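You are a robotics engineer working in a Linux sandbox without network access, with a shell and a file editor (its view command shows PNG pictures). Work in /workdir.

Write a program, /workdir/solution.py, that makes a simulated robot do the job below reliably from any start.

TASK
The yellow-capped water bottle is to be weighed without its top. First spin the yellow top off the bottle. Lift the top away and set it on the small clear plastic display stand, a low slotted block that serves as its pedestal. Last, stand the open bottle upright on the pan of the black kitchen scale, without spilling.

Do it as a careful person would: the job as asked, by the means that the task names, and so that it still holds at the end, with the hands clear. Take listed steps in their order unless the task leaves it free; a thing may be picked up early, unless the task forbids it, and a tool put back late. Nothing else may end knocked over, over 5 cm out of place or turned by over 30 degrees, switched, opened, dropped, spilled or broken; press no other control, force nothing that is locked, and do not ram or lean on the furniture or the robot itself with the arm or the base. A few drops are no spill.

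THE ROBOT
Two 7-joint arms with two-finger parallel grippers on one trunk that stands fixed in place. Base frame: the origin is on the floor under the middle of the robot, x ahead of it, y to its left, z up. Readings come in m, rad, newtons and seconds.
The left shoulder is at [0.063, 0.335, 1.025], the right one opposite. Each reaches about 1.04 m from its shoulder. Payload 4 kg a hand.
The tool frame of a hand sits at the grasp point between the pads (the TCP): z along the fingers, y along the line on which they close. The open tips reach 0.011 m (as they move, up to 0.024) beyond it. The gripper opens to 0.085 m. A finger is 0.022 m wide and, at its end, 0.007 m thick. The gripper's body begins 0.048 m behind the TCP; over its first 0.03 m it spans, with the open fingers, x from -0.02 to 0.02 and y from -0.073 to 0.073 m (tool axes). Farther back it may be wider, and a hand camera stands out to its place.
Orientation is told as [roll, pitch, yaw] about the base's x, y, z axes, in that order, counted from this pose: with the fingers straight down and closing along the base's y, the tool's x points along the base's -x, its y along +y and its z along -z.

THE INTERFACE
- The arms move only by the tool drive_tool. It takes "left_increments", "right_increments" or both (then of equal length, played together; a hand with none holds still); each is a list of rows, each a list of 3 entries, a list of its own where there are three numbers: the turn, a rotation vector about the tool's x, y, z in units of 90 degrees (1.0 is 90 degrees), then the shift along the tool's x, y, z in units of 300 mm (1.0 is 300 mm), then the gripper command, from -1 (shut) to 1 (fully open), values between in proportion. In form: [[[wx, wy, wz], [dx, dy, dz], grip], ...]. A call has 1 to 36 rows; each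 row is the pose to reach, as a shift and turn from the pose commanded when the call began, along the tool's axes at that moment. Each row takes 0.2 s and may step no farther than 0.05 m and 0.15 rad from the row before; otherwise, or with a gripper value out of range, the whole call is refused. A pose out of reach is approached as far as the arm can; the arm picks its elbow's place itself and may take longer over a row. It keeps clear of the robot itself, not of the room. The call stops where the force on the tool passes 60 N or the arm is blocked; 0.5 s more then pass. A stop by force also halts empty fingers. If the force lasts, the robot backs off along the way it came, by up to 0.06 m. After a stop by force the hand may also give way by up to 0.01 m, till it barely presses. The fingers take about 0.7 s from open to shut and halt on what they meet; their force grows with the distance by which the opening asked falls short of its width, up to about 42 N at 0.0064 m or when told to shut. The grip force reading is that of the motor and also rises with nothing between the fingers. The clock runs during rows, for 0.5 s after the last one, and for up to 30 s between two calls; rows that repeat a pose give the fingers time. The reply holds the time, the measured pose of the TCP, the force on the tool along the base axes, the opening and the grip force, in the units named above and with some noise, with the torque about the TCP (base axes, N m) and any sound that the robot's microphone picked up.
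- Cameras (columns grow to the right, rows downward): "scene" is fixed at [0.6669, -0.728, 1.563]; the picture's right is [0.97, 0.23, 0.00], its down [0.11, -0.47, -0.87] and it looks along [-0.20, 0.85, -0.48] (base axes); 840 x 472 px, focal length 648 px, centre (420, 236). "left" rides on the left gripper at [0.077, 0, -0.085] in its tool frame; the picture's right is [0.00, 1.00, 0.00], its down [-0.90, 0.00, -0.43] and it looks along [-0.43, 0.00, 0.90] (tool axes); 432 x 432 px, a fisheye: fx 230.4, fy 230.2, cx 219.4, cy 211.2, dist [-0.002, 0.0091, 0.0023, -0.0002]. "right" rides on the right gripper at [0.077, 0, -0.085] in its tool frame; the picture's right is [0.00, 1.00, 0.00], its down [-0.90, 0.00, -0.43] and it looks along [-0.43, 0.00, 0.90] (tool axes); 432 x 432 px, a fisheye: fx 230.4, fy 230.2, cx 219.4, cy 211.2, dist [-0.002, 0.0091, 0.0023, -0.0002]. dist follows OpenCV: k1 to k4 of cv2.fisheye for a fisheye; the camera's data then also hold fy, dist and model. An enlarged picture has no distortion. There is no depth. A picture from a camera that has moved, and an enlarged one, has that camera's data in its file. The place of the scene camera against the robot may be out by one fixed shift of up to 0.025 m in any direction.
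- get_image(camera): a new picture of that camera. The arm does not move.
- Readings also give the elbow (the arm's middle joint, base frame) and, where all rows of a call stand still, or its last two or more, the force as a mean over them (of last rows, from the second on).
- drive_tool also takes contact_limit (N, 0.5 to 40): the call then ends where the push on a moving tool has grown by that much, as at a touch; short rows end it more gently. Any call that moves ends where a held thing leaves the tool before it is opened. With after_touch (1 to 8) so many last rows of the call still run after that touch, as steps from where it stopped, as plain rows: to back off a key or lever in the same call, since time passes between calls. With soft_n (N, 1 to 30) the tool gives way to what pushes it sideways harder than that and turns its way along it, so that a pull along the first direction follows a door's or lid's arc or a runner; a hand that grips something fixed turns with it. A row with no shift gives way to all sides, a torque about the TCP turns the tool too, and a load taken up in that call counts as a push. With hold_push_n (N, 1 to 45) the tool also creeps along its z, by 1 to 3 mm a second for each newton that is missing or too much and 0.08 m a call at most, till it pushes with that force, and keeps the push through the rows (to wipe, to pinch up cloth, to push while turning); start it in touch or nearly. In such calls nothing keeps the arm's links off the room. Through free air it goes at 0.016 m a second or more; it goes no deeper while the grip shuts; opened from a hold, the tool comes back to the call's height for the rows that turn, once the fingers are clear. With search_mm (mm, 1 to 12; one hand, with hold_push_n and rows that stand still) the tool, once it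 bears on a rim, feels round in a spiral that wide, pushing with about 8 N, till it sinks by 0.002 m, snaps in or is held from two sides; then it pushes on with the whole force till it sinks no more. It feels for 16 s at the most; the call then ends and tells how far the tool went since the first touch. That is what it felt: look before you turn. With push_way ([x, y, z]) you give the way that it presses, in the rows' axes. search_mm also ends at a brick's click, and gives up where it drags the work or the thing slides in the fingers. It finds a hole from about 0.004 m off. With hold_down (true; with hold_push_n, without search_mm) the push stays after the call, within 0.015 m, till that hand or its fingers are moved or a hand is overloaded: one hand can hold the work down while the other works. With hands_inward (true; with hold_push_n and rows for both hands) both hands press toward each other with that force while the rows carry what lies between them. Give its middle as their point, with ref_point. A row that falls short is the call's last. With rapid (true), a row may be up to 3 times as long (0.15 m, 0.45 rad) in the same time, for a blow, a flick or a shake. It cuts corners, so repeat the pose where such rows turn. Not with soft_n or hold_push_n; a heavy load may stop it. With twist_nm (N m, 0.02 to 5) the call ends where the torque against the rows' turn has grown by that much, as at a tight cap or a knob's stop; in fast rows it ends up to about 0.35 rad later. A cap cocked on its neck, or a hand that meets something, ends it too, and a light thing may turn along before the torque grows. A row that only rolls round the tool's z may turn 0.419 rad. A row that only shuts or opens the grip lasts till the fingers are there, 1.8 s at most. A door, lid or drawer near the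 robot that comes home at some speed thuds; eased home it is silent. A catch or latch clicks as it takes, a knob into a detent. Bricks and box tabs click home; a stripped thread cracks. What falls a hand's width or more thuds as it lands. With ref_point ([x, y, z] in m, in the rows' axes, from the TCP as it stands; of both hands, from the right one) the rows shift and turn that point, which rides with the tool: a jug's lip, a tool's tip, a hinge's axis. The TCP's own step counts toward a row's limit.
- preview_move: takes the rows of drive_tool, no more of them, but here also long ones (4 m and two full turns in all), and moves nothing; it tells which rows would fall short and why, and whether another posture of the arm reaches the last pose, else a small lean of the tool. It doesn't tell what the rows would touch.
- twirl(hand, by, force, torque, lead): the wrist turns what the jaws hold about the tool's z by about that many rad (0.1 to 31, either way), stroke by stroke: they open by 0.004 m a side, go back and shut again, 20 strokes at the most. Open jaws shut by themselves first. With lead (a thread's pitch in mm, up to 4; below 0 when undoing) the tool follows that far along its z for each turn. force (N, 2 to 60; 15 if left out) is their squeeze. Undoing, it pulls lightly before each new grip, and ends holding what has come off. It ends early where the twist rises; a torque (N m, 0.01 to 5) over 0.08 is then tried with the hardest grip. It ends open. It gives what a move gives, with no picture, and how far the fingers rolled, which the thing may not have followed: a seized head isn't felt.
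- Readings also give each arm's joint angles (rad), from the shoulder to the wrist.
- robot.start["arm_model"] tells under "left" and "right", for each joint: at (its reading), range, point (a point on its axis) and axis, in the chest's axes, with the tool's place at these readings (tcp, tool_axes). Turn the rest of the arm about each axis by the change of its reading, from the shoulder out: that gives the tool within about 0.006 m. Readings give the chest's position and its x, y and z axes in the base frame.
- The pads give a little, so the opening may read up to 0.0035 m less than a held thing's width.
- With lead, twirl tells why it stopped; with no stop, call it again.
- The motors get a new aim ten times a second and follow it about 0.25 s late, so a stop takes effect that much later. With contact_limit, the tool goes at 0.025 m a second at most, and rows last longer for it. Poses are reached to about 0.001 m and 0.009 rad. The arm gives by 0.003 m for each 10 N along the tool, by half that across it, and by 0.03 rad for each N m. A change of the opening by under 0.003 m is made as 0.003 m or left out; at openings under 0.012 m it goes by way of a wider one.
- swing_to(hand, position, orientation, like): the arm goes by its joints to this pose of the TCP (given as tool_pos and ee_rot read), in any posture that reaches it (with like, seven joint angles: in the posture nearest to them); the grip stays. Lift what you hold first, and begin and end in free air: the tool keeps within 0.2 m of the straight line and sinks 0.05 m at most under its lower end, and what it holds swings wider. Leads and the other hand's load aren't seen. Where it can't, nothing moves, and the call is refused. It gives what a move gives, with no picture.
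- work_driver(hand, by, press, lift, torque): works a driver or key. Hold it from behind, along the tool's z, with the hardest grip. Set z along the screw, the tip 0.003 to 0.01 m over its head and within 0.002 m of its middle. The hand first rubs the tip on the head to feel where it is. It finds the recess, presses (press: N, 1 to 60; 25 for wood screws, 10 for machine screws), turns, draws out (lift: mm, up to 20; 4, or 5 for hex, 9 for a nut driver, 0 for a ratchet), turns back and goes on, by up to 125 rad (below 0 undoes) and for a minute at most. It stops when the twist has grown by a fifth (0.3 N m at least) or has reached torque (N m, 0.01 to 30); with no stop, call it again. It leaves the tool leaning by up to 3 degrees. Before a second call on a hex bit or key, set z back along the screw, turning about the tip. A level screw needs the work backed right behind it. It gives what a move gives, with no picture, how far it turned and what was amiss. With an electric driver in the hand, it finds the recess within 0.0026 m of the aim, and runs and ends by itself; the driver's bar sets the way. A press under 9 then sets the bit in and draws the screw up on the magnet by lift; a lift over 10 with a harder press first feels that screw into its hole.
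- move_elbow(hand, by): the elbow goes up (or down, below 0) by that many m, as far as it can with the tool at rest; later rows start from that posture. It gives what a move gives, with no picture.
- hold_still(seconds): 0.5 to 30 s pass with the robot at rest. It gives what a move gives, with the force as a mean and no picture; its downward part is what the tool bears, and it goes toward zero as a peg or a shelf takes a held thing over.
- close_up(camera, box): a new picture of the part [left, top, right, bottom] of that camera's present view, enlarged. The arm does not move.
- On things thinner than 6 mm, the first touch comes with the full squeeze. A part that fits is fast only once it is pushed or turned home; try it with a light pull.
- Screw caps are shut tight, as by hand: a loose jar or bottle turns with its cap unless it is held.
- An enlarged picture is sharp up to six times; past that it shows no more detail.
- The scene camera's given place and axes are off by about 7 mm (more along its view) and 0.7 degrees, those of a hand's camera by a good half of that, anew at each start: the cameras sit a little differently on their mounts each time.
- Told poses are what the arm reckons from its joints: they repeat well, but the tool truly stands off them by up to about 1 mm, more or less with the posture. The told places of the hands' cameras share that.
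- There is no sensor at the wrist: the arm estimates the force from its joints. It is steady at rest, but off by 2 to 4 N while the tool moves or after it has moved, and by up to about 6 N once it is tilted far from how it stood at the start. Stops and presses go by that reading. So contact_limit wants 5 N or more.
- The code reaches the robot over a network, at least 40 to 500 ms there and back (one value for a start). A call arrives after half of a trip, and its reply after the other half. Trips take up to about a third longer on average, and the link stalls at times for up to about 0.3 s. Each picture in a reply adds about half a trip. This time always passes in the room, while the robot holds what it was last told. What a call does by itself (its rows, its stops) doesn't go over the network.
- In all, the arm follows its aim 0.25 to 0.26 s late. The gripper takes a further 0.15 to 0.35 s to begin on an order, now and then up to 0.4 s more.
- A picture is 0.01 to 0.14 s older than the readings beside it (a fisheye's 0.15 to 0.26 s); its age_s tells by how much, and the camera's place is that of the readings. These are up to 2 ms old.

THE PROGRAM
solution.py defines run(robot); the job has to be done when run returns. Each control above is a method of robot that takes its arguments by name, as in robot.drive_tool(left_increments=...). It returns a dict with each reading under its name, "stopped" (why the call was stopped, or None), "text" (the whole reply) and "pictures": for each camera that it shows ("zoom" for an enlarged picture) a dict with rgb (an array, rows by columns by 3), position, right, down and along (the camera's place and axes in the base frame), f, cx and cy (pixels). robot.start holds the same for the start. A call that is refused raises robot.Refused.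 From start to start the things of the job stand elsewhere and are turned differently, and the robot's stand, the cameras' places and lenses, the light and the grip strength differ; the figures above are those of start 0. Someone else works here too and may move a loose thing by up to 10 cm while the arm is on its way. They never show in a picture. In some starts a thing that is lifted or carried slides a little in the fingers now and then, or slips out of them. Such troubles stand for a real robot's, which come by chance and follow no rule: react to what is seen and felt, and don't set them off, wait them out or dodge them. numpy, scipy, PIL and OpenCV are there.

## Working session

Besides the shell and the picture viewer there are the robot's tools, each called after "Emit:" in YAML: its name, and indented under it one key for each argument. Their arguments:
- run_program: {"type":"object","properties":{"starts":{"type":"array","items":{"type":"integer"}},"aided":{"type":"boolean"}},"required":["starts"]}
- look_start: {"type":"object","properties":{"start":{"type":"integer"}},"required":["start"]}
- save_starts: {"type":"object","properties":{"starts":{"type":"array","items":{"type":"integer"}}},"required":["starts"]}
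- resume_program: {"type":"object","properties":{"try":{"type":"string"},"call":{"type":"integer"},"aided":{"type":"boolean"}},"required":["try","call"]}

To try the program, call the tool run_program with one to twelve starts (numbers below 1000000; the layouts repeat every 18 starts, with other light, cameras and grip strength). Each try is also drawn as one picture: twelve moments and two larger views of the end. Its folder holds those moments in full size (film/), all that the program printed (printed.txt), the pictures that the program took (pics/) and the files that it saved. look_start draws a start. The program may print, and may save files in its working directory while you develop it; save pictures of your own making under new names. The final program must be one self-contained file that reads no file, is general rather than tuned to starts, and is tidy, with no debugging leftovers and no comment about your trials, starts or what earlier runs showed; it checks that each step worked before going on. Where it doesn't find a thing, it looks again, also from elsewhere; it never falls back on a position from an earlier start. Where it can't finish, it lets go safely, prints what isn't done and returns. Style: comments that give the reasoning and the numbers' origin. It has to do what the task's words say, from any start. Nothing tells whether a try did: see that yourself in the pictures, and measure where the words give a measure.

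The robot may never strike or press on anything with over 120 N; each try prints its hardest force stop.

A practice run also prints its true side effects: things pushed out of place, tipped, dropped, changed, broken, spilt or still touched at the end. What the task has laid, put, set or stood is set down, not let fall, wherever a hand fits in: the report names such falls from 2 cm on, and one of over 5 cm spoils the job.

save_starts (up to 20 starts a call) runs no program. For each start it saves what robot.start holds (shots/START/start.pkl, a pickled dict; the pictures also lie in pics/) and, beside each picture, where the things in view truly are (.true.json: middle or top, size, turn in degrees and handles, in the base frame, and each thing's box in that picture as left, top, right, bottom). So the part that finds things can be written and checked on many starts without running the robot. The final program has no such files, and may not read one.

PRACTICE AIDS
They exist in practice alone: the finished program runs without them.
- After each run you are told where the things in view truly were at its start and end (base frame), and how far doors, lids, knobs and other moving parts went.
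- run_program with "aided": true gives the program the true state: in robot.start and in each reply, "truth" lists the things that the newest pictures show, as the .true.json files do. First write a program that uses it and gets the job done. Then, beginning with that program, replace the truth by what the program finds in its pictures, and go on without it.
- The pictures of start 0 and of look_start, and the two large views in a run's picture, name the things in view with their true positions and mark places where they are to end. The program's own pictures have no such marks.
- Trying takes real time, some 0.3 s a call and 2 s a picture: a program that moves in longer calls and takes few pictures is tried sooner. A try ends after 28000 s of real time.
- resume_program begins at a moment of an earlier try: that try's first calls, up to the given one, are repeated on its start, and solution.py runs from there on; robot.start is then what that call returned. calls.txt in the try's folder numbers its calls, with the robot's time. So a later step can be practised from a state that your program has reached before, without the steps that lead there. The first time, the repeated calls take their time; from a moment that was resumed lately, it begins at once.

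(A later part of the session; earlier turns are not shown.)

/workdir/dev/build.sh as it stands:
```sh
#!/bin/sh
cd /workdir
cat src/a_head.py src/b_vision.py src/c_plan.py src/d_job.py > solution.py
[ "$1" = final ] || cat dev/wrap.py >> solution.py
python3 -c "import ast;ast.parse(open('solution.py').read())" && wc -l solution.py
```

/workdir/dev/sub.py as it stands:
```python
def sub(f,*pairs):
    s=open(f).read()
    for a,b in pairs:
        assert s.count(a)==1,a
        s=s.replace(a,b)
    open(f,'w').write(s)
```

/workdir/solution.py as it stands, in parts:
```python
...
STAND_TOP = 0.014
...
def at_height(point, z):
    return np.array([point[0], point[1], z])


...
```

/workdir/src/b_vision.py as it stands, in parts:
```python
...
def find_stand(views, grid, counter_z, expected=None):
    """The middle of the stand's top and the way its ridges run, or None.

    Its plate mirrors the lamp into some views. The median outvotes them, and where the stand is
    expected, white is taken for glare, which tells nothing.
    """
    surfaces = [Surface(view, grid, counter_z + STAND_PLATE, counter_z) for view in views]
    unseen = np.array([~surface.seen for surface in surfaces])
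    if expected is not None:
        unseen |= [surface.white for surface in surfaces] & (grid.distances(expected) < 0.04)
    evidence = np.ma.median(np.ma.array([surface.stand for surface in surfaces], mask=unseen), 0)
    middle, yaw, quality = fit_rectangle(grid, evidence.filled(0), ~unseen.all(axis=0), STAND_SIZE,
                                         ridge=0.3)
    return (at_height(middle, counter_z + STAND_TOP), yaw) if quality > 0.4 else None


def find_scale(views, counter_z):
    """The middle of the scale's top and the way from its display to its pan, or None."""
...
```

```bash
cd /workdir && sed -n 1,340p src/d_job.py
```

```text
# ----------------------------------------------------------------------------------- the robot

class Hands:
    """Checked moves and looks of both arms."""

    def __init__(self, robot):
        self.robot = robot
        self.arms = [Arm(name, robot.start) for name in ("left", "right")]

    def call(self, control, **arguments):
        """Run a control and take over its readings; gives why it stopped, or None."""
        try:
            reply = getattr(self.robot, control)(**arguments)
        except self.robot.Refused as refusal:
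            raise Trouble(f"{control} was refused: {refusal}") from refusal
        for arm in self.arms:
            arm.read(reply)
        return reply["stopped"]

    def drive(self, arm, poses, **options):
        grip = 2 * arm.asked_width / FULL_WIDTH - 1
        for first in range(0, len(poses), 36):
            rows = [[(turn_between(arm.rot, rot) / (np.pi / 2)).tolist(),
                     (arm.rot.T @ (pos - arm.pos) / 0.3).tolist(), grip]
                    for pos, rot in poses[first:first + 36]]
            stopped = self.call("drive_tool", **{arm.name + "_increments": rows}, **options)
            if stopped:
                return stopped
        return None

    def move(self, arm, pos, rot=None, step=0.04, **options):
        """Go straight to a pose. The last row is repeated, so a picture after it is at rest."""
        goal = (pos, arm.rot if rot is None else rot)
        for _ in range(2):
            stopped = self.drive(arm, line(arm.pose, goal, step, 0.12) + [goal], **options)
            if arm.is_at(*goal):
                return
        raise Trouble(f"the {arm.name} hand did not get to {pos.round(2)}: {stopped}")

    def swing(self, arm, pos, rot):
        """Go by the joints to a high pose, in the posture with the elbow up."""
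        posture = arm.posture(pos, rot)
        if posture is None:
            raise Trouble(f"the {arm.name} hand does not reach {pos.round(2)}")
        angles = Rotation.from_matrix(rot @ FINGERS_DOWN).as_euler("xyz")
        stopped = self.call("swing_to", hand=arm.name, position=pos.tolist(),
                            orientation=angles.tolist(), like=posture[0].tolist())
        if not arm.is_at(pos, rot):
            raise Trouble(f"the {arm.name} hand did not swing to {pos.round(2)}: {stopped}")

    def grip(self, arm, width):
        arm.asked_width = width
        self.drive(arm, [arm.pose])

    def touch_down(self, arm, z, within):
        """Lower the tool till it bears on something; tells whether that was near the height z.

        6 N is just over the force reading's error. A stop too high is tried again from a little
        above, since the reading alone can cause one.
        """
        for _ in range(3):
            poses = line(arm.pose, (at_height(arm.pos, z - within - 0.005), arm.rot), 0.004, 1)
            touched = self.drive(arm, poses, contact_limit=6)
            if arm.pos[2] < z + within:
                return bool(touched) and arm.pos[2] > z - within
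            self.move(arm, arm.pos + 0.004 * UP)
        return False

    def look(self, arm):
        picture = self.robot.get_image(camera=arm.name)["pictures"][arm.name]
        return View(picture, arm, np.vstack([each.balls_now() for each in self.arms]))


# ------------------------------------------------------------------------------------- the job

class Job(Hands):
    """The steps of the job, and what is known about its things."""

    def __init__(self, robot):
        super().__init__(robot)
        self.holder, self.capper = self.arms
        self.counter = self.stand = self.scale = None
        self.foot = None            # where the bottle's foot is
        self.mark = MARK_SHUT       # how far its yellow part is seen above that
        self.opened = False
        self.hanging = False        # whether it is off the counter
        self.slide = 0.0            # how far it has moved in the fingers since it was lifted
        self.slant = 0.0            # of the holder
        self.cap_lean = 0.0         # of the capper when it took the cap
        self.to_do = ["unscrew the cap", "set the cap on the stand",
                      "stand the bottle on the scale"]

    def work(self):
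        self.survey()
        self.share_out()
        self.take_bottle()
        self.bring_bottle(*self.work_spot(self.holder, self.capper)[1:])
        self.get_cap()
        del self.to_do[0]
        self.set_cap()
        del self.to_do[0]
        self.weigh()
        self.check_end()

    # Finding things

    def survey(self):
        """Map the counter from above, with more lookouts for as long as a thing is missing.

        Their different tilts tell a camera's error along its view from the counter's height.
        """
        views = []
        for lookout in (NEAR_LOOKOUT, SIDE_LOOKOUT):
            for arm in self.arms:
                self.swing(arm, *arm.lookout(*lookout))
            views += [self.look(arm) for arm in self.arms]
        for lookout in FAR_LOOKOUTS:
            for arm in self.arms:
                for each in (lookout, REST):
                    self.swing(arm, *arm.lookout(*each))
                    views.append(self.look(arm))
            z = rough_height(views)
            pairs = match_speckles(views, z)
            if not pairs:
                continue
            z, sure = calibrate(self.arms, views, pairs, z)
            cap = find_cap(views, z + MARK_SHUT, z)
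            if cap is None:
                continue
            self.foot = at_height(cap, z)
            for view in views:
                view.hide(bottle_balls(self.foot))
            self.stand, self.scale = find_stand(views, Grid.ahead(0.002), z), find_scale(views, z)
            if self.stand and self.scale:
                self.counter = Counter(views, z, sure, self.foot, self.scale)
                return
        raise Trouble("the bottle, the stand and the scale were not all found")

    def look_past_bottle(self, arm):
        view = self.look(arm)
        view.hide(bottle_balls(self.foot))
        return view

    def seek(self, arm, find, what):
        """Look from one lookout after another with a raised hand, till find(views) succeeds."""
        views = []
        for lookout in [SIDE_LOOKOUT] + FAR_LOOKOUTS + [REST]:
            pose = arm.lookout(*lookout)
            other = self.capper if arm is self.holder else self.holder
            if clearance(arm.balls_along([pose], FULL_WIDTH), other.balls_now()) < 0.05:
                continue
            self.swing(arm, *pose)
            views.append(self.look(arm))
            found = find(views) if len(views) > 1 else None
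            if found is not None:
                return found
        raise Trouble(f"{what} is nowhere to be seen")

    def sight_mark(self):
        """The place of the bottle's yellow part as the holder sees it, or None.

        Seen from well above, its known height gives the range; from the side, its width does.
        """
        view, z = self.look(self.holder), self.counter.z
        expected = self.foot + self.mark * UP
        if view.pos[2] < expected[2] + 0.08:
            diameter = RING_DIAMETER if self.opened else CAP_DIAMETER
            places = [view.pos + diameter / mark.width * mark.ray for mark in yellow_marks(view, z)]
        elif self.opened:
            return find_ring([view], expected)
        else:
            places = [place for place, _ in caps_at(view, expected[2], z)]
        places = [place for place in places
                  if abs(place[2] - expected[2]) < 0.06 and norm(place - expected) < 0.2]
        return min(places, key=lambda place: norm(place - expected), default=None)

    def seek_bottle(self):
        """Find the standing bottle anew, with the holder raised over it."""
        arm, expected = self.holder, self.foot + self.mark * UP

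        def find(views):
            if self.opened:
                return find_ring(views, expected)
            return find_cap(views, expected[2], self.counter.z)

        self.move(arm, at_height(arm.pos, self.foot[2] + WAY_IN[0][1]))
        self.foot = self.support(self.seek(arm, find, "the standing bottle"))

    def stand_has_moved(self):
        """Look for the stand near its place. One view can confirm that; it takes three to move it."""
        arm, z = self.capper, self.counter.z
        # It can have been moved by 0.1, and reaches 0.04 from its middle.
        near = Grid.around(self.stand[0], 0.16, 0.0015)

        def in_place(stand):
            return (stand is not None and norm((stand[0] - self.stand[0])[:2]) < 0.007
                    and np.cos(2 * (stand[1] - self.stand[1])) > 0.9)

        pose, view = arm.pose, self.look_past_bottle(arm)
        if in_place(find_stand([view], near, z, self.stand[0])):
            return False
        stand = self.seek(arm, lambda views: find_stand([view] + views, near, z), "the stand")
        self.move(arm, *pose)
        if in_place(stand):
            return False
        self.stand = stand
        return True

    def scale_has_moved(self):
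        """Look for the scale with both hands. Within 0.015, that only confirms the survey's."""
        z = self.counter.z
        scale = find_scale([self.look_past_bottle(arm) for arm in self.arms], z)
        if scale is None:
            scale = self.seek(self.capper, lambda views: find_scale(views, z), "the scale")
            self.swing(self.capper, *self.capper.lookout(*REST))
        if norm((pan_of(scale) - pan_of(self.scale))[:2]) < 0.015:
            return False
        self.scale = scale
        return True

    def support(self, point):
        """The point laid on the scale or the counter, whichever is under it."""
        return at_height(point, self.counter.z + SCALE_TOP * on_scale(point[:2], self.scale))

    def heights(self):
        return self.counter.heights(self.stand, self.scale)

    # Planning

    def work_spot(self, holder, capper):
        way = swept(capper, way_to_stand(capper, self.stand, self.counter.z))
        return self.counter.best_spot(holder, self.foot, self.heights(), way, capper)

    def share_out(self):
        """Choose which hand holds the bottle and which takes the cap.

        Costs count in metres of carrying. A leant capper sets the cap down on its edge, so each
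        0.1 rad of lean counts as 0.5.
        """
        options = []
        for holder, capper in (self.arms, self.arms[::-1]):
            try:
                lean = lean_of(way_to_stand(capper, self.stand, self.counter.z)[1][1])
                cost = 5 * lean + self.work_spot(holder, capper)[0]
                cost += sum(self.counter.best_hold(holder, place)[0]
                            for place in (self.foot, pan_of(self.scale)))
            except Trouble:
                continue
            options.append((cost, holder, capper))
        if not options:
            raise Trouble("neither hand reaches all that it would have to")
        _, self.holder, self.capper = min(options, key=lambda option: option[0])

    # The holder

    def holds_bottle(self):
        return self.holder.asked_width == 0 and self.holder.width > 0.045

    def take_bottle(self):
        """Come down in front of the bottle and close on it; start over if it is moved."""
        arm = self.holder
        for attempt in range(5):
            in_front = norm(arm.pos - way_in(self.foot, arm.rot)[IN_FRONT][0]) < 0.04
            if in_front and attempt == 0:
                rot, first = arm.rot, IN_FRONT
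            else:
                self.slant = self.counter.best_hold(arm, self.foot)[1]
                rot, first = arm.slanted(self.foot, self.slant), ABOVE
                if arm.rot[2, 2] < -0.3:
                    self.swing(arm, *way_in(self.foot, rot)[0])
                else:
                    self.move(arm, at_height(arm.pos, self.foot[2] + WAY_IN[ABOVE][1]))
            if self.approach(rot, first):
                self.grip(arm, 0.0)
                if self.holds_bottle():
                    self.slide = 0.0
                    return
                self.let_go()
        raise Trouble("the bottle could not be gripped")

    def approach(self, rot, first):
        """Follow the way in, with a look at each step; False if the bottle is not as thought."""
        arm = self.holder
        for step in range(first, len(WAY_IN) - 1):
            self.move(arm, *way_in(self.foot, rot)[step], step=0.025)
            place = self.sight_mark()
            if place is None:
                self.seek_bottle()
                return False
            shift = rot.T @ (place - self.foot)
            self.foot = self.support(place)
            # The tips keep 0.03 off the bottle till they are level; then 0.01 is left on each side.
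            if norm(shift[1:]) > 0.04 or (step >= IN_FRONT and abs(shift[1]) > 0.012):
                return False
        self.move(arm, *way_in(self.foot, rot)[-1], step=0.01)
        return True

    def let_go(self):
        arm = self.holder
        self.grip(arm, FULL_WIDTH)
        self.foot, self.hanging = self.support(self.foot), False
        self.move(arm, arm.pos - 0.07 * arm.rot[:, 2], step=0.015)

    def seat_bottle(self):
        """See to it that the standing bottle is held, upright and at the right height."""
        if self.holds_bottle() and self.slide < 0.004:
            return
        if self.holder.asked_width == 0:
            self.let_go()
        self.take_bottle()

    def check_bottle(self):
        """See where the held bottle is. While it stands, that gauges the height of its mark."""
        place = self.sight_mark()
        if place is None or not self.holds_bottle():
            raise Slipped("the bottle left the hand")
        if not self.hanging:
            self.mark = place[2] - self.support(place)[2]
        self.foot = place - self.mark * UP

    def carry(self, goal, slant):
        """Lift the bottle, carry it to just above goal, and see after each 0.08 how it sits.

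        If it has slid far, the carry ends where it began or at the next bare spot.
        """
        arm = self.holder
        if not self.hanging:
            self.seat_bottle()
        self.check_bottle()
        route = self.counter.route(arm, self.foot, goal, self.stand, self.scale)
        rots = [arm.slanted(place, each) for place, each in
                zip(route, np.linspace(self.slant, slant, len(route)))]
        poses = [(self.foot, arm.rot)] + list(zip(route, rots))
        # 0.012 a row is 0.06 m/s: the water hardly stirs.
        lift, *legs = [line(*pair, 0.012, 0.05) for pair in zip(poses, poses[1:])]
        poses = sum(legs, [])
        seated = in_hand = arm.rot.T @ (self.foot - arm.pos)
        self.hanging = True
        parts = [lift] + [poses[first:first + 8] for first in range(0, len(poses), 8)]
```

```bash
cd /workdir && sed -n 340,670p src/d_job.py
```

```text
        parts = [lift] + [poses[first:first + 8] for first in range(0, len(poses), 8)]
        for number, part in enumerate(parts):
            part = [(place - rot @ in_hand, rot) for place, rot in part]
            stopped = self.drive(arm, part + part[-1:])
            self.foot = arm.pos + arm.rot @ in_hand
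            self.slant = arm.slant(self.foot)
            self.check_bottle()
            if norm(arm.pos - part[-1][0]) > CARRY_GAP:
                raise Trouble(f"the bottle could not be carried on: {stopped}")
            in_hand = arm.rot.T @ (self.foot - arm.pos)
            self.slide = norm(in_hand - seated)
            bare = self.heights()[self.counter.grid.index(self.foot)] == 0
            if self.slide > FAR_SLIDE and (bare or number == 0):
                return

    def set_down(self):
        """Lower the bottle by touch. It hangs on if that comes at the wrong height.

        One that has slid far may stand already and give no touch; it is not lifted so again.
        """
        arm = self.holder
        support = self.support(self.foot)
        touched = self.touch_down(arm, arm.pos[2] - self.foot[2] + support[2], within=0.007)
        if touched or self.slide > FAR_SLIDE:
            self.foot, self.hanging = support, False
        else:
            self.move(arm, arm.pos + CARRY_GAP * UP, step=0.01)

    def bring_bottle(self, goal, slant, to_pan=False):
        """Stand the bottle at goal, still held. If it slides or slips out, take it anew."""
        for _ in range(8):
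            if not self.hanging and norm((goal - self.foot)[:2]) < 0.015 and (
                    to_pan or abs(slant - self.slant) < 0.1):
                return
            try:
                self.carry(goal, slant)
                if to_pan and self.scale_has_moved():
                    goal = pan_of(self.scale)
                    slant = self.counter.best_hold(self.holder, goal)[1]
                else:
                    self.set_down()
            except Slipped:
                self.let_go()
        raise Trouble("the bottle could not be stood where it should")

    def weigh(self):
        """Stand the bottle on the pan, let go, and see that it stands there by itself."""
        self.scale_has_moved()
        for _ in range(3):
            pan = pan_of(self.scale)
            self.bring_bottle(pan, self.counter.best_hold(self.holder, pan)[1], to_pan=True)
            self.let_go()
            self.scale_has_moved()
            place = self.sight_mark()
            if place is None:
                break
            self.foot = self.support(place)
            if norm((place - pan_of(self.scale))[:2]) < 0.03:
                self.clear_holder()
                return
        raise Trouble("the bottle is not seen upright on the pan")

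    def clear_holder(self):
        arm = self.holder
        if arm.asked_width == 0:
            self.let_go()
        if arm.pos[2] < self.foot[2] + WAY_IN[CLEAR][1]:
            self.move(arm, *way_in(self.foot, arm.rot)[CLEAR])

    # The capper

    def holds_cap(self):
        return self.capper.asked_width == 0 and self.capper.width > 0.008

    def rest_capper(self):
        arm = self.capper
        high = self.counter.z + CAP_TRAVEL
        if arm.pos[2] < high:
            self.move(arm, *arm.over(at_height(arm.pos + CAP_BEYOND * arm.rot[:, 2], high),
                                     arm.camera_yaw), step=0.025)
        self.move(arm, *arm.lookout(*REST))

    def make_way(self, poses):
        """Carry the bottle aside if it or its holder is where the capper has to go."""
        way = swept(self.capper, poses)
        if clearance(self.holder_balls(), way) < 0.005:
            self.rest_capper()
            self.bring_bottle(*self.counter.best_spot(self.holder, self.foot, self.heights(),
                                                      way)[1:])
        if clearance(self.holder_balls(), way) < -0.01:     # the balls are about that generous
            raise Trouble("the bottle could not be taken out of the other hand's way")

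    def holder_balls(self):
        return np.vstack([self.holder.balls_now(), bottle_balls(self.foot)])

    def get_cap(self):
        """Get the cap into the capper's fingers: off the neck, or from where it has fallen."""
        for _ in range(6):
            if self.holds_cap():
                return
            self.seat_bottle()
            if not self.opened or self.cap_on_neck():
                self.uncap()
            else:
                self.fetch_cap()
        raise Trouble("the cap could not be taken")

    def cap_on_neck(self):
        """Whether the cap has fallen back on the neck: loose, it stands 0.004 higher than shut."""
        view = self.look(self.holder)
        for mark in yellow_marks(view, self.counter.z):
            reach = norm((self.foot - view.pos)[:2]) / norm(mark.ray[:2])
            top = view.pos + reach * (mark.ray + mark.height / 2 * UP) - self.foot
            if norm(top[:2]) < 0.02 and top[2] > CAP_TOP + 0.002:
                return True
        return False

    def uncap(self):
        """One go at spinning the cap off the held bottle and lifting it clear of the neck."""
        arm, z = self.capper, self.counter.z
        bearing = arm.bearing(self.foot)
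        self.grip(arm, FULL_WIDTH)
        # Looks from opposite sides cancel the camera's errors. The second side is the one from
        # which the wrist has the most room to turn the cap loose.
        places = []
        for yaw in (bearing + 1.3, bearing - 1.3):
            self.move(arm, self.foot + (CAP_TOP + 0.05) * UP, hanging_hand(yaw))
            places += [place for place, _ in caps_at(self.look(arm), z + MARK_SHUT, z)
                       if norm((place - self.foot)[:2]) < 0.03]
        if len(places) != 2:
            return
        self.foot = at_height(np.mean(places, axis=0), z)
        # The grip on a cap 0.013 high wants a better height than pictures give: touch its top.
        self.grip(arm, 0.0)
        self.move(arm, self.foot + (CAP_TOP + 0.045) * UP)
        touched = self.touch_down(arm, z + CAP_TOP + TIP_SHUT, within=0.014)
        top = at_height(self.foot, arm.pos[2] - TIP_SHUT)
        self.move(arm, arm.pos + 0.008 * UP)
        self.grip(arm, CAP_WIDTH)
        grasp = (top + (CAP_BEYOND - CAP_HEIGHT / 2) * UP, arm.rot)
        if touched and not self.drive(arm, line(arm.pose, grasp, 0.005, 1), contact_limit=10):
            if not self.opened:
                self.counter.z = self.foot[2] = top[2] - CAP_TOP
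            if not (self.opened and self.cap_lifts()):
                self.spin_off()
        self.move(arm, at_height(arm.pos, self.counter.z + CAP_TRAVEL + CAP_BEYOND), step=0.005,
                  contact_limit=15)
        # The wrist may be wound up by over half a turn: the next move must not go the short way.
        unwound = arm.rot @ turned([0, 0, -0.9 * arm.roll])
        self.drive(arm, line(arm.pose, (arm.pos, unwound), 1, 0.2))
        self.cap_lean = 0.0

    def cap_lifts(self):
        """Pull lightly at a cap that has fallen back on the neck: it may have caught the thread."""
        arm = self.capper
        self.grip(arm, 0.0)
        pos, rot = arm.pose
        if not self.drive(arm, line(arm.pose, (pos + 0.02 * UP, rot), 0.003, 1), contact_limit=6):
            return True
        self.move(arm, pos, rot, step=0.003)
        self.grip(arm, CAP_WIDTH)
        return False

    def spin_off(self):
        """The thread's pitch is 3 mm, and 15 rad is more than it takes to run out."""
        arm = self.capper
        self.call("twirl", hand=arm.name, by=-15, force=30, torque=2.0, lead=-3)
        if arm.width < 0.037:           # the jaws end open unless the cap has come off
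            arm.asked_width, self.opened, self.mark = 0.0, True, MARK_OPEN

    def look_down(self, point, camera_yaw):
        """Look with the capper's camera straight above point."""
        arm = self.capper
        pose = arm.over(at_height(point - CAMERA_OUT * heading(camera_yaw),
                                  self.counter.z + CAP_TRAVEL), camera_yaw)
        self.make_way([pose])
        self.move(arm, *pose)
        return self.look_past_bottle(arm)

    def sight_cap(self):
        """Find the loose cap; gives its middle, and the way of its axis if it is on its edge."""
        arm, z = self.capper, self.counter.z
        self.rest_capper()
        cap = self.seek(arm, lambda views: find_cap(views, z + CAP_HEIGHT, z), "the cap")
        self.counter.bare &= self.counter.grid.distances(cap) > 0.02
        view = self.look_down(cap, arm.bearing(cap))
        axis = None
        for place, mark in caps_at(view, cap[2], z):
            if norm(place - cap) < 0.04:
                cap = place
                if mark.roundness < 0.7:        # on its edge it is 0.4 as wide as long
                    axis = np.arctan2(mark.narrow_way[1], mark.narrow_way[0])
        return self.support(cap) + CAP_HEIGHT / 2 * UP, axis

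    def fetch_cap(self):
        """One go at picking the cap up from where it lies, or at tipping it flat first."""
        arm = self.capper
        self.grip(arm, CAP_WIDTH)
        cap, axis = self.sight_cap()
        high, (pos, rot) = way = (self.counter.way_to_cap(arm, cap) if axis is None else
                                  way_down(arm, cap, axis, self.counter.z))
        self.make_way(way)
        halfway = line(*way, 0.14, 1)[0]
        self.move(arm, *high)
        self.move(arm, *halfway, step=0.025)
        # From there on the hand may meet other things. Then its tips feel what the cap lies on.
        self.drive(arm, line(arm.pose, (pos + 0.025 * UP, rot), 0.005, 0.1), contact_limit=8)
        if self.touch_down(arm, pos[2], within=0.02):
            if axis is None:
                self.pinch_cap(STAND_PLATE * (norm(cap - self.stand[0]) < 0.07))
            else:
                self.tip_cap(cap, axis)
        self.move(arm, *halfway, step=0.015)
        self.move(arm, *high, step=0.03)

    def pinch_cap(self, step):
        """Close on the cap, with the tips 0.002 over a step beside it: they come 0.003 forward."""
        arm = self.capper
        self.move(arm, arm.pos + (step + 0.005) * UP)
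        self.grip(arm, 0.0)
        self.cap_lean = lean_of(arm.rot)
        if abs(arm.width - CAP_DIAMETER) > 0.005:
            self.grip(arm, CAP_WIDTH)

    def tip_cap(self, cap, axis):
        """With the cap on its edge between the fingers, push its upper half to the freer side."""
        arm = self.capper
        yaw = max(axis, axis + np.pi, key=lambda each: self.counter.bare_share(
            cap, each, (0.025, 0.035, 0.045)))
        # The pad has 0.021 to go to the cap, which tips once its top has moved by about 0.013.
        # The pad rises as the cap's face does, by half of that, or its friction would hold it down.
        self.move(arm, arm.pos + 0.012 * UP, step=0.01)
        push = 0.045 * (heading(yaw) + 0.5 * UP)
        self.drive(arm, line(arm.pose, (arm.pos + push, arm.rot), 0.005, 1), contact_limit=8)

    def set_cap(self):
        """Set the cap on the stand's ridges by touch, and see that it has stayed there."""
        arm = self.capper
        for attempt in range(8):
            self.get_cap()
            high, (pos, rot) = way = way_to_stand(arm, self.stand, self.counter.z, self.cap_lean)
            self.make_way(way)
            self.move(arm, *high, step=0.03)
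            if not self.holds_cap() or self.stand_has_moved():
                continue
            self.move(arm, pos + 0.022 * UP, rot, step=0.025)
            # Beside the stand it would touch 0.014 lower. If the stand is seen in place again, it
            # is the cap that has slid in the fingers, so more is allowed.
            released = self.holds_cap() and self.touch_down(arm, pos[2], min(
                0.009 + 0.003 * attempt, 0.015))
            if released:
                self.grip(arm, CAP_WIDTH)
            self.move(arm, pos + 0.02 * UP, step=0.008)
            self.move(arm, *high, step=0.03)
            if released and self.cap_sits():
                self.rest_capper()
                return
        raise Trouble("the cap could not be set on the stand")

    def cap_sits(self):
        """Whether the cap's middle is over the ridges. Glare can hide it from one look."""
        arm, z = self.capper, self.counter.z
        for second_look in (False, True):
            view = (self.look_down(self.stand[0], arm.camera_yaw) if second_look else
                    self.look_past_bottle(arm))
            for cap, _ in caps_at(view, z + STAND_TOP + CAP_HEIGHT / 2, z):
                # Found in the same picture, the stand shares the camera's errors with the cap.
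                view.hide([np.append(cap, 0.019)])
                stand = find_stand([view], Grid.around(cap, 0.07, 0.0015), z, cap) or self.stand
                along, across = along_across(cap[:2], *stand)
                if abs(along) < 0.02 and abs(across) < 0.006:
                    return True
        return False

    # The end

    def check_end(self):
        """See that the cap is still on the stand, from elsewhere if the holder hides it."""
        arm, z = self.capper, self.counter.z
        seat = at_height(self.stand[0], z + STAND_TOP + CAP_HEIGHT / 2)

        def find(views):
            return next((cap for view in views for cap, _ in caps_at(view, seat[2], z)
                         if norm(cap - seat) < 0.025), None)

        self.to_do = ["set the cap on the stand"]
        if find([self.look(arm)]) is None:
            self.seek(arm, find, "the cap on the stand")

    def give_up(self):
        """Set down what the hands hold, and take them clear."""
        for step in (self.put_cap_aside, self.rest_capper, self.put_bottle_down):
            try:
                step()
            except Trouble as trouble:
                print(f"While letting go, {trouble}.")

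    def put_cap_aside(self):
        if not self.holds_cap():
            return
        arm, z = self.capper, self.counter.z
        spots = self.counter.bare_spots(self.heights(), at_height(arm.pos, z))
        for spot in (spot for spot in spots if 0.35 < arm.distance(spot) < 0.6):
            high, (pos, rot) = way = way_down(arm, spot + CAP_HEIGHT / 2 * UP,
                                              arm.bearing(spot) + np.pi / 2, z, self.cap_lean)
            if clearance(self.holder_balls(), swept(arm, way)) > 0.02:
                self.rest_capper()
                self.move(arm, *high)
                self.move(arm, pos + 0.03 * UP, rot, step=0.025)
                self.touch_down(arm, pos[2], within=0.015)
                self.grip(arm, CAP_WIDTH)
                return

    def put_bottle_down(self):
        if self.holds_bottle():
            self.touch_down(self.holder, self.counter.z + GRIP_HEIGHT, within=0.04)
        self.clear_holder()


def run(robot):
    job = Job(robot)
    try:
        job.work()
    except Trouble as trouble:
        if job.counter:
            job.give_up()
        print(f"Stopped because {trouble}. Not done: {'; '.join(job.to_do)}.")
```

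```bash
cd /workdir && cat > /tmp/e.py <<'EOF'
import sys; sys.path.insert(0,'dev')
from sub import sub
sub('src/b_vision.py',
('''    Its plate mirrors the lamp into some views. The median outvotes them, and where the stand is
    expected, white is taken for glare, which tells nothing.
''','''    Its plate mirrors the lamp into some views. The median outvotes them. Where the stand is
    expected, white is taken for glare, which tells nothing, and half as much of it will do.
'''),
('''    return (at_height(middle, counter_z + STAND_TOP), yaw) if quality > 0.4 else None


def find_scale''','''    enough = 0.4 if expected is None else 0.2
    return (at_height(middle, counter_z + STAND_TOP), yaw) if quality > enough else None


def find_scale'''))
sub('src/d_job.py',
('''"""Look for the stand near its place. One view can confirm that; it takes three to move it."""''',
 '''"""Look for the stand. One view can confirm its place; it takes three to change it."""'''))
EOF
python3 /tmp/e.py && sh dev/build.sh final && awk 'length>100{print FILENAME": "FNR}' solution.py; python3 -m pyflakes solution.py 2>&1 | head; cat dev/sum.py | head -60; cat dev/wrap.py
```

```text
1504 solution.py
python3.13: No module named pyflakes
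import sys,re,glob,numpy as np
for pat in sys.argv[1:]:
  for d in sorted(glob.glob('/workdir/runs/'+pat),key=lambda x:int(x.split('start')[-1])):
    L=open(d+'/log.txt').read().split('\n'); o=[]; T={}; tcp={}; w={}; rel={}
    for l in L:
        m=re.match(r'\s+#(\d+) \d+s \w+ ([lr]) \[(.*?)\] w([\d.]+)',l); n=re.search(r'#(\d+)',l); n=n[1] if n else ''
        if m: tcp[m[2]]=np.array(m[3].split(),float); w[m[2]]=float(m[4])
        for k,a,b,c,t in re.findall(r'\b([BCSP]) (-?[\d.]+) (-?[\d.]+) (-?[\d.]+)(?: t(\d+))?',l):
            p=np.array([a,b,c],float)
            if k=='B' and t and int(t)>1: o.append(f'#{n}:Btilt{t}')
            if k in 'SP' and k in T and np.linalg.norm(p-T[k])>.003: o.append(f'#{n}:{k}MOVED{np.round((p-T[k])*1000)}')
            if k in 'BC' and m:
                h=[h for h in tcp if np.linalg.norm(tcp[h]-p)<.05 and (.05<w[h]<.07 if k=='B' else .025<w[h]<.037)]
                if h:
                    r=np.array([np.linalg.norm((p-tcp[h[0]])[:2]),(p-tcp[h[0]])[2]]) if k=='B' else np.array([np.linalg.norm(p-tcp[h[0]])])
                    if k in rel and np.abs(r-rel[k]).max()>.0025: o.append(f'#{n}:{k}SLID{np.round((r-rel[k])*1000)}')
                    if k not in rel or np.abs(r-rel[k]).max()>.0025: rel[k]=r
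                else:
                    if k in rel: del rel[k]
                    elif k=='B' and np.linalg.norm(p-T[k])>.004: o.append(f'#{n}:BMOVED{np.round((p-T[k])*1000)}')
            T[k]=p
        if l.startswith('!') or 'Error' in l: o.append(l)
        elif 'heard' in l or 'reach' in l or ('STOP' in l and 'changed by as much' not in l and 'come off its' not in l): o.append(f'#{n}:'+re.sub(r'.*q7 \S+','',l)[:120])
        elif re.match(r'> (take_|carry|seek|fetch|uncap|weigh|set_cap|give|pick|search|re)',l): o.append(l.split()[1])
        elif re.match(r'< (approach False|touch_down False|sight_stand inf|scale_has_moved True|cap_sits False)',l): o.append(' '.join(l.split()[1:3]))
        elif l.startswith('< share_out'): o.append(l.split()[-1])
        elif l.startswith('real'): o.append(l.split(',')[0])
    print(d.split('/')[-1],*o)


# ---- development logging
_run = run
def run(robot):
    import time, traceback, pickle, sys
    log = open("log.txt", "w"); t0 = time.time(); S = dict(n=0, truth={}, depth=0, job=None, pics=0)
    def f(v):
        if v is None: return "None"
        if isinstance(v, Mark): return "asp%.2f rnd%.2f" % (v.height / v.width, v.roundness)
        if callable(v): return "fn"
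        if isinstance(v, Arm): return v.name[0]
        if isinstance(v, (View,)): return "view"
        if isinstance(v, (tuple, list)): return "(" + " ".join(f(x) for x in v[:5]) + ")"
        if isinstance(v, np.ndarray): return "R" if v.ndim == 2 else " ".join("%.4f" % x for x in v).replace("0.", ".").join("[]")
        if isinstance(v, (float, np.floating)): return "%.4f" % v
        return str(v)
    def tr(r):
        for t in r.get("truth") or []: S["truth"][t["name"]] = t
        o = []
        for t in r.get("truth") or []:
            k = {"water bottle": "B", "lid": "C", "slotted display stand": "S", "kitchen scale pan": "P"}.get(t["name"])
            if k:
                s = k + " " + " ".join("%.3f" % x for x in t.get("centre", t.get("top"))).replace("0.", ".") + (" t%s" % t["tilt"] if t.get("tilt") else "")
                if S.get(k) != s: o.append(s); S[k] = s
        return " | ".join(o)
    class P:
        Refused = robot.Refused; start = robot.start
        def __getattr__(self, name):
            def call(**k):
                S["n"] += 1
                if S["n"] > 700 or time.time() - t0 > 3000: raise RuntimeError("guard")
                r = getattr(robot, name)(**k)
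                h = k.get("hand") or k.get("camera") or ("left" if "left_increments" in k else "right")
                if name == "get_image":
                    S["pics"] += 1
                    print("   #%d pic%d %s" % (S["n"], S["pics"], h[0]), tr(r), file=log)
                else:
                    extra = [x for x in r if "reach" in x or "heard" in x]
                    print("   #%d %.0fs %s %s" % (S["n"], r["time_s"], name[:5], h[0]), f(np.array(r[h + "_tool_pos"])), "w%.4f" % r[h + "_width"], "Fz%.1f" % r[h + "_ft_force"][2],
                          "q3 %.1f q7 %.1f" % (r[h + "_joint angles"][2], r[h + "_joint angles"][6]), ("STOP " + r["stopped"][:110]) if r["stopped"] else "", *["%s: %s" % (x[:20], str(r[x])[:110]) for x in extra if r[x]], tr(r), file=log)
                log.flush(); return r
            return call
    skip = {"call", "drive", "move", "look", "swing", "grip", "holds_bottle", "holds_cap", "support", "heights", "work_spot", "look_past_bottle", "holder_balls", "__init__"}
    def traced(name, fn):
        def g(self, *a, **k):
            S["job"] = self
            if not name.startswith(("sight", "check")): print(">", name, *map(f, a), file=log)
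            try: r = fn(self, *a, **k)
            except Trouble as e:
                print("!", name, type(e).__name__, e, file=log); raise
            more = ""
            if name in ("survey", "stand_has_moved"): more = "stand " + f(self.stand)
            if name in ("survey", "scale_has_moved"): more += " pan " + f(pan_of(self.scale)) + " z %.4f" % self.counter.z + " foot " + f(self.foot)
            if name == "carry": more = "slide %.4f" % self.slide
            if name == "share_out": more = "holder " + self.holder.name
            if r is not None or more: print("<", name, f(r), more, file=log)
            return r
        return g
    for cls in (Hands, Job):
        for name, fn in list(vars(cls).items()):
            if callable(fn) and name not in skip and not hasattr(fn, "traced"):
                g = traced(name, fn); g.traced = 1; setattr(cls, name, g)
    print("start", tr(robot.start), file=log)
    try: _run(P())
    except Exception: traceback.print_exc(file=log); print("CRASH", traceback.format_exc()[-300:])
    j = S["job"]
    if j and j.counter:
        c = j.counter; cv2.imwrite("map.png", cv2.resize(np.dstack([c.inside * 80, c.bare * 255, (c.room == 0) * 255]).astype(np.uint8), None, fx=2, fy=2, interpolation=0))
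        pickle.dump(dict(counter=vars(c) | {"grid": None}, stand=j.stand, scale=j.scale), open("map.pkl", "wb"))
    print("real %.0f s, %d calls" % (time.time() - t0, S["n"]), file=log); log.close()
```

Emit:
run_program:
  starts: [300,301,302,303,304,305,306,307,308]

```text
start 300: the program ran to its end; ended at 220 s after 87 calls; force stops 0; side effects: none; picture: runs/027_start300/film.png
truly, at the start (base frame, m): water bottle middle [0.503, -0.131, 1.016], turned 126.0 degrees; lid middle [0.503, -0.131, 1.12], turned 126.0 degrees; slotted display stand middle [0.656, -0.053, 0.917], turned -2.0 degrees; kitchen scale pan top [0.735, 0.13, 0.928], turned -90.0 degrees; ink pad middle [0.558, -0.28, 0.918], turned -90.0 degrees; kitchen scale tare button middle [0.631, 0.075, 0.929], slid to -0.0 (shut 0.0, open 0.002); index card middle [0.52, 0.32, 0.911], turned 180.0 degrees
truly, at the end (base frame, m): water bottle middle [0.732, 0.13, 1.034], turned 156.0 degrees; lid middle [0.657, -0.054, 0.93], turned 9.0 degrees; slotted display stand middle [0.656, -0.053, 0.917], turned -2.0 degrees; kitchen scale pan top [0.735, 0.13, 0.928], turned -90.0 degrees; kitchen scale tare button middle [0.631, 0.075, 0.929], slid to -0.0 (shut 0.0, open 0.002); kitchen scale middle [0.717, 0.13, 0.919], turned -90.0 degrees; index card middle [0.52, 0.32, 0.911], turned 180.0 degrees; microfibre cloth middle [0.529, -0.602, 0.913], its own corners [[0.4, -0.461, 0.913], [0.387, -0.721, 0.913], [0.65, -0.737, 0.913], [0.663, -0.477, 0.913]], 100% lying open; ink pad middle [0.558, -0.28, 0.918], turned -90.0 degrees; pen pot middle [0.878, -0.09, 0.959], turned -90.0 degrees
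truly, parts that move: kitchen scale tare button slides from 0 (shut) to 2 (open) mm: -0 at the start, -0 to -0 on the way, -0 at the end; socket switch turns from -7 (shut) to 7 (open) degrees: -7 at the start, -7 to -7 on the way, -7 at the end; second socket switch turns from -7 (shut) to 7 (open) degrees: 7 at the start, 7 to 7 on the way, 7 at the end

start 301: the program ran to its end; ended at 252 s after 95 calls; force stops 0; side effects: none; picture: runs/027_start301/film.png
truly, at the start (base frame, m): water bottle middle [0.575, -0.103, 1.016], turned 124.0 degrees; lid middle [0.575, -0.103, 1.12], turned 124.0 degrees; slotted display stand middle [0.594, -0.016, 0.917], turned 174.0 degrees; kitchen scale pan top [0.896, 0.139, 0.928], turned -90.0 degrees; index card middle [0.57, 0.27, 0.911], turned 180.0 degrees; ink pad middle [0.608, -0.33, 0.918], turned -90.0 degrees
truly, at the end (base frame, m): water bottle middle [0.874, 0.284, 1.016], turned 116.0 degrees; lid middle [0.594, -0.017, 0.93], turned 26.0 degrees; slotted display stand middle [0.594, -0.016, 0.917], turned 174.0 degrees; kitchen scale pan top [0.896, 0.139, 0.928], turned -90.0 degrees; kitchen scale middle [0.878, 0.139, 0.919], turned -90.0 degrees; kitchen scale tare button middle [0.792, 0.084, 0.929], slid to -0.0 (shut 0.0, open 0.002); index card middle [0.57, 0.27, 0.911], turned 180.0 degrees; pen pot middle [0.928, -0.14, 0.959], turned -90.0 degrees
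truly, parts that move: kitchen scale tare button slides from 0 (shut) to 2 (open) mm: -0 at the start, -0 to -0 on the way, -0 at the end; top left service counter drawer slides from 0 (shut) to 475 (open) mm: 0 at the start, 0 to 0 on the way, 0 at the end
Stopped because the bottle could not be carried on: None. Not done: stand the bottle on the scale.

start 302: the program ran to its end; ended at 185 s after 95 calls; force stops 0; side effects: none; picture: runs/027_start302/film.png
truly, at the start (base frame, m): water bottle middle [0.68, -0.089, 1.016], turned -154.0 degrees; lid middle [0.68, -0.089, 1.12], turned -154.0 degrees; slotted display stand middle [0.519, 0.12, 0.917], turned -138.0 degrees; kitchen scale pan top [0.846, 0.14, 0.928], turned -90.0 degrees; ink pad middle [0.558, -0.23, 0.918], turned -90.0 degrees; index card middle [0.52, 0.37, 0.911], turned 180.0 degrees
truly, at the end (base frame, m): water bottle middle [0.84, 0.141, 1.034], turned -133.0 degrees; lid middle [0.52, 0.122, 0.93], turned -90.0 degrees; slotted display stand middle [0.519, 0.12, 0.917], turned -138.0 degrees; kitchen scale pan top [0.846, 0.14, 0.928], turned -90.0 degrees; kitchen scale tare button middle [0.742, 0.085, 0.929], slid to -0.0 (shut 0.0, open 0.002); kitchen scale middle [0.828, 0.14, 0.919], turned -90.0 degrees; pen pot middle [0.878, -0.04, 0.959], turned -90.0 degrees; microfibre cloth middle [0.529, -0.552, 0.913], its own corners [[0.4, -0.411, 0.913], [0.387, -0.671, 0.913], [0.65, -0.687, 0.913], [0.663, -0.427, 0.913]], 100% lying open; index card middle [0.52, 0.37, 0.911], turned 180.0 degrees; socket switch middle [0.983, -0.166, 1.147], turned to -7.0 degrees (shut -7.0, open 7.0); ink pad middle [0.558, -0.23, 0.918], turned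 -90.0 degrees; second socket switch middle [0.983, -0.195, 1.147], turned to 7.0 degrees (shut -7.0, open 7.0)
truly, parts that move: kitchen scale tare button slides from 0 (shut) to 2 (open) mm: -0 at the start, -0 to -0 on the way, -0 at the end; socket switch turns from -7 (shut) to 7 (open) degrees: -7 at the start, -7 to -7 on the way, -7 at the end; second socket switch turns from -7 (shut) to 7 (open) degrees: 7 at the start, 7 to 7 on the way, 7 at the end

start 303: the program ran to its end; ended at 283 s after 177 calls; force stops 0; side effects: none; picture: runs/027_start303/film.png
truly, at the start (base frame, m): water bottle middle [0.825, -0.119, 1.016], turned 33.0 degrees; lid middle [0.825, -0.119, 1.12], turned 33.0 degrees; slotted display stand middle [0.68, -0.082, 0.917], turned -85.0 degrees; kitchen scale pan top [0.822, 0.08, 0.928], turned -90.0 degrees; index card middle [0.57, 0.27, 0.911], turned 180.0 degrees; ink pad middle [0.608, -0.33, 0.918], turned -90.0 degrees
truly, at the end (base frame, m): water bottle middle [0.814, 0.081, 1.034], turned 47.0 degrees; lid middle [0.68, -0.083, 0.93], turned -34.0 degrees; slotted display stand middle [0.68, -0.082, 0.917], turned -85.0 degrees; kitchen scale pan top [0.822, 0.08, 0.928], turned -90.0 degrees; kitchen scale tare button middle [0.718, 0.025, 0.929], slid to -0.0 (shut 0.0, open 0.002); kitchen scale middle [0.804, 0.08, 0.919], turned -90.0 degrees; index card middle [0.57, 0.27, 0.911], turned 180.0 degrees; top left service counter drawer middle [0.675, 0.071, 0.778], slid to 0.0 (shut 0.0, open 0.475); pen pot middle [0.928, -0.14, 0.959], turned -90.0 degrees; ink pad middle [0.608, -0.33, 0.918], turned -90.0 degrees; microfibre cloth middle [0.579, -0.652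, 0.913], its own corners [[0.45, -0.511, 0.913], [0.437, -0.771, 0.913], [0.7, -0.787, 0.913], [0.713, -0.527, 0.913]], 100% lying open
truly, parts that move: kitchen scale tare button slides from 0 (shut) to 2 (open) mm: -0 at the start, -0 to -0 on the way, -0 at the end; socket switch turns from -7 (shut) to 7 (open) degrees: -7 at the start, -7 to -7 on the way, -7 at the end; second socket switch turns from -7 (shut) to 7 (open) degrees: 7 at the start, 7 to 7 on the way, 7 at the end; top left service counter drawer slides from 0 (shut) to 475 (open) mm: 0 at the start, 0 to 0 on the way, 0 at the end; second left service counter drawer slides from 0 (shut) to 475 (open) mm: 0 at the start, 0 to 0 on the way, 0 at the end

start 304: the program ran to its end; ended at 186 s after 87 calls; force stops 0; side effects: none; picture: runs/027_start304/film.png
truly, at the start (base frame, m): water bottle middle [0.499, -0.144, 1.016], turned 47.0 degrees; lid middle [0.499, -0.144, 1.12], turned 47.0 degrees; slotted display stand middle [0.656, -0.053, 0.917], turned 124.0 degrees; kitchen scale pan top [0.709, 0.13, 0.928], turned -90.0 degrees; ink pad middle [0.558, -0.28, 0.918], turned -90.0 degrees; kitchen scale tare button middle [0.605, 0.075, 0.929], slid to -0.0 (shut 0.0, open 0.002); index card middle [0.52, 0.32, 0.911], turned 180.0 degrees
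truly, at the end (base frame, m): water bottle middle [0.706, 0.132, 1.034], turned 69.0 degrees; lid middle [0.655, -0.051, 0.93], turned -131.0 degrees; slotted display stand middle [0.656, -0.053, 0.917], turned 124.0 degrees; kitchen scale pan top [0.709, 0.13, 0.928], turned -90.0 degrees; kitchen scale middle [0.691, 0.13, 0.919], turned -90.0 degrees; kitchen scale tare button middle [0.605, 0.075, 0.929], slid to -0.0 (shut 0.0, open 0.002); index card middle [0.52, 0.32, 0.911], turned 180.0 degrees; microfibre cloth middle [0.529, -0.602, 0.913], its own corners [[0.4, -0.461, 0.913], [0.387, -0.721, 0.913], [0.65, -0.737, 0.913], [0.663, -0.477, 0.913]], 100% lying open; ink pad middle [0.558, -0.28, 0.918], turned -90.0 degrees; pen pot middle [0.878, -0.09, 0.959], turned -90.0 degrees
truly, parts that move: kitchen scale tare button slides from 0 (shut) to 2 (open) mm: -0 at the start, -0 to -0 on the way, -0 at the end; socket switch turns from -7 (shut) to 7 (open) degrees: -7 at the start, -7 to -7 on the way, -7 at the end; second socket switch turns from -7 (shut) to 7 (open) degrees: 7 at the start, 7 to 7 on the way, 7 at the end

start 305: the program ran to its end; ended at 186 s after 87 calls; force stops 0; side effects: none; picture: runs/027_start305/film.png
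truly, at the start (base frame, m): water bottle middle [0.478, -0.089, 1.016], turned -91.0 degrees; lid middle [0.478, -0.089, 1.12], turned -91.0 degrees; slotted display stand middle [0.562, 0.244, 0.917], turned -81.0 degrees; kitchen scale pan top [0.747, 0.13, 0.928], turned -90.0 degrees; ink pad middle [0.608, -0.28, 0.918], turned -90.0 degrees; index card middle [0.57, 0.32, 0.911], turned 180.0 degrees
truly, at the end (base frame, m): water bottle middle [0.741, 0.126, 1.034], turned -122.0 degrees; lid middle [0.563, 0.242, 0.93], turned 111.0 degrees; slotted display stand middle [0.562, 0.244, 0.917], turned -81.0 degrees; kitchen scale pan top [0.747, 0.13, 0.928], turned -90.0 degrees; kitchen scale tare button middle [0.643, 0.075, 0.929], slid to -0.0 (shut 0.0, open 0.002); kitchen scale middle [0.729, 0.13, 0.919], turned -90.0 degrees; pen pot middle [0.928, -0.09, 0.959], turned -90.0 degrees; index card middle [0.57, 0.32, 0.911], turned 180.0 degrees; top left service counter drawer middle [0.675, 0.121, 0.778], slid to 0.0 (shut 0.0, open 0.475); rubber stamp middle [0.751, -0.26, 0.949], turned 180.0 degrees; ink pad middle [0.608, -0.28, 0.918], turned -90.0 degrees
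truly, parts that move: kitchen scale tare button slides from 0 (shut) to 2 (open) mm: -0 at the start, -0 to -0 on the way, -0 at the end; top left service counter drawer slides from 0 (shut) to 475 (open) mm: 0 at the start, 0 to 0 on the way, 0 at the end; second left service counter drawer slides from 0 (shut) to 475 (open) mm: 0 at the start, 0 to 0 on the way, 0 at the end; socket switch turns from -7 (shut) to 7 (open) degrees: -7 at the start, -7 to -7 on the way, -7 at the end; second socket switch turns from -7 (shut) to 7 (open) degrees: 7 at the start, 7 to 7 on the way, 7 at the end

start 306: the program ran to its end; ended at 184 s after 91 calls; force stops 0; side effects: none; picture: runs/027_start306/film.png
truly, at the start (base frame, m): water bottle middle [0.423, -0.115, 1.016], turned 149.0 degrees; lid middle [0.423, -0.115, 1.12], turned 149.0 degrees; slotted display stand middle [0.525, 0.177, 0.917], turned 140.0 degrees; kitchen scale pan top [0.846, 0.105, 0.928], turned -90.0 degrees; ink pad middle [0.558, -0.23, 0.918], turned -90.0 degrees; index card middle [0.52, 0.37, 0.911], turned 180.0 degrees
truly, at the end (base frame, m): water bottle middle [0.846, 0.103, 1.034], turned -160.0 degrees; lid middle [0.523, 0.175, 0.93], turned -34.0 degrees; slotted display stand middle [0.526, 0.177, 0.917], turned 140.0 degrees; kitchen scale pan top [0.846, 0.105, 0.928], turned -90.0 degrees; kitchen scale tare button middle [0.742, 0.05, 0.929], slid to -0.0 (shut 0.0, open 0.002); kitchen scale middle [0.828, 0.105, 0.919], turned -90.0 degrees; pen pot middle [0.878, -0.04, 0.959], turned -90.0 degrees; microfibre cloth middle [0.529, -0.552, 0.913], its own corners [[0.4, -0.411, 0.913], [0.387, -0.671, 0.913], [0.65, -0.687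, 0.913], [0.663, -0.427, 0.913]], 100% lying open; socket switch middle [0.983, -0.166, 1.147], turned to -7.0 degrees (shut -7.0, open 7.0); index card middle [0.52, 0.37, 0.911], turned 180.0 degrees; second socket switch middle [0.983, -0.195, 1.147], turned to 7.0 degrees (shut -7.0, open 7.0); ink pad middle [0.558, -0.23, 0.918], turned -90.0 degrees
truly, parts that move: kitchen scale tare button slides from 0 (shut) to 2 (open) mm: -0 at the start, -0 to -0 on the way, -0 at the end; socket switch turns from -7 (shut) to 7 (open) degrees: -7 at the start, -7 to -7 on the way, -7 at the end; second socket switch turns from -7 (shut) to 7 (open) degrees: 7 at the start, 7 to 7 on the way, 7 at the end

start 307: the program ran to its end; ended at 195 s after 97 calls; force stops 0; side effects: none; picture: runs/027_start307/film.png
truly, at the start (base frame, m): water bottle middle [0.711, -0.136, 1.016], turned 6.0 degrees; lid middle [0.711, -0.136, 1.12], turned 6.0 degrees; slotted display stand middle [0.441, 0.057, 0.917], turned 178.0 degrees; kitchen scale pan top [0.759, 0.13, 0.928], turned -90.0 degrees; ink pad middle [0.558, -0.28, 0.918], turned -90.0 degrees; kitchen scale tare button middle [0.655, 0.075, 0.929], slid to -0.0 (shut 0.0, open 0.002); index card middle [0.52, 0.32, 0.911], turned 180.0 degrees
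truly, at the end (base frame, m): water bottle middle [0.757, 0.131, 1.034], turned 15.0 degrees; lid middle [0.441, 0.057, 0.93], turned -125.0 degrees; slotted display stand middle [0.441, 0.057, 0.917], turned 178.0 degrees; kitchen scale pan top [0.759, 0.13, 0.928], turned -90.0 degrees; kitchen scale middle [0.741, 0.13, 0.919], turned -90.0 degrees; kitchen scale tare button middle [0.655, 0.075, 0.929], slid to -0.0 (shut 0.0, open 0.002); index card middle [0.52, 0.32, 0.911], turned 180.0 degrees; microfibre cloth middle [0.529, -0.602, 0.913], its own corners [[0.4, -0.461, 0.913], [0.387, -0.721, 0.913], [0.65, -0.737, 0.913], [0.663, -0.477, 0.913]], 100% lying open; pen pot middle [0.878, -0.09, 0.959], turned -90.0 degrees; ink pad middle [0.558, -0.28, 0.918], turned -90.0 degrees
truly, parts that move: kitchen scale tare button slides from 0 (shut) to 2 (open) mm: -0 at the start, -0 to -0 on the way, -0 at the end; socket switch turns from -7 (shut) to 7 (open) degrees: -7 at the start, -7 to -7 on the way, -7 at the end; second socket switch turns from -7 (shut) to 7 (open) degrees: 7 at the start, 7 to 7 on the way, 7 at the end

start 308: the program ran to its end; ended at 199 s after 87 calls; force stops 0; side effects: none; picture: runs/027_start308/film.png
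truly, at the start (base frame, m): water bottle middle [0.425, -0.283, 1.016], turned -144.0 degrees; lid middle [0.425, -0.283, 1.12], turned -144.0 degrees; slotted display stand middle [0.436, -0.017, 0.917], turned -133.0 degrees; kitchen scale pan top [0.803, 0.13, 0.928], turned -90.0 degrees; ink pad middle [0.558, -0.28, 0.918], turned -90.0 degrees; index card middle [0.52, 0.32, 0.911], turned -180.0 degrees; kitchen scale tare button middle [0.699, 0.075, 0.929], slid to -0.0 (shut 0.0, open 0.002)
truly, at the end (base frame, m): water bottle middle [0.797, 0.13, 1.034], turned -108.0 degrees; lid middle [0.436, -0.016, 0.93], turned -32.0 degrees; slotted display stand middle [0.436, -0.017, 0.917], turned -133.0 degrees; kitchen scale pan top [0.803, 0.13, 0.928], turned -90.0 degrees; kitchen scale tare button middle [0.699, 0.075, 0.929], slid to -0.0 (shut 0.0, open 0.002); kitchen scale middle [0.785, 0.13, 0.919], turned -90.0 degrees; index card middle [0.52, 0.32, 0.911], turned -180.0 degrees; pen pot middle [0.878, -0.09, 0.959], turned -90.0 degrees; microfibre cloth middle [0.529, -0.602, 0.913], its own corners [[0.401, -0.461, 0.913], [0.388, -0.72, 0.913], [0.65, -0.737, 0.913], [0.663, -0.477, 0.913]], 100% lying open; ink pad middle [0.558, -0.28, 0.918], turned -90.0 degrees
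truly, parts that move: kitchen scale tare button slides from 0 (shut) to 2 (open) mm: -0 at the start, -0 to -0 on the way, -0 at the end; socket switch turns from -7 (shut) to 7 (open) degrees: -7 at the start, -7 to -7 on the way, -7 at the end; second socket switch turns from -7 (shut) to 7 (open) degrees: 7 at the start, 7 to 7 on the way, 7 at the end
```

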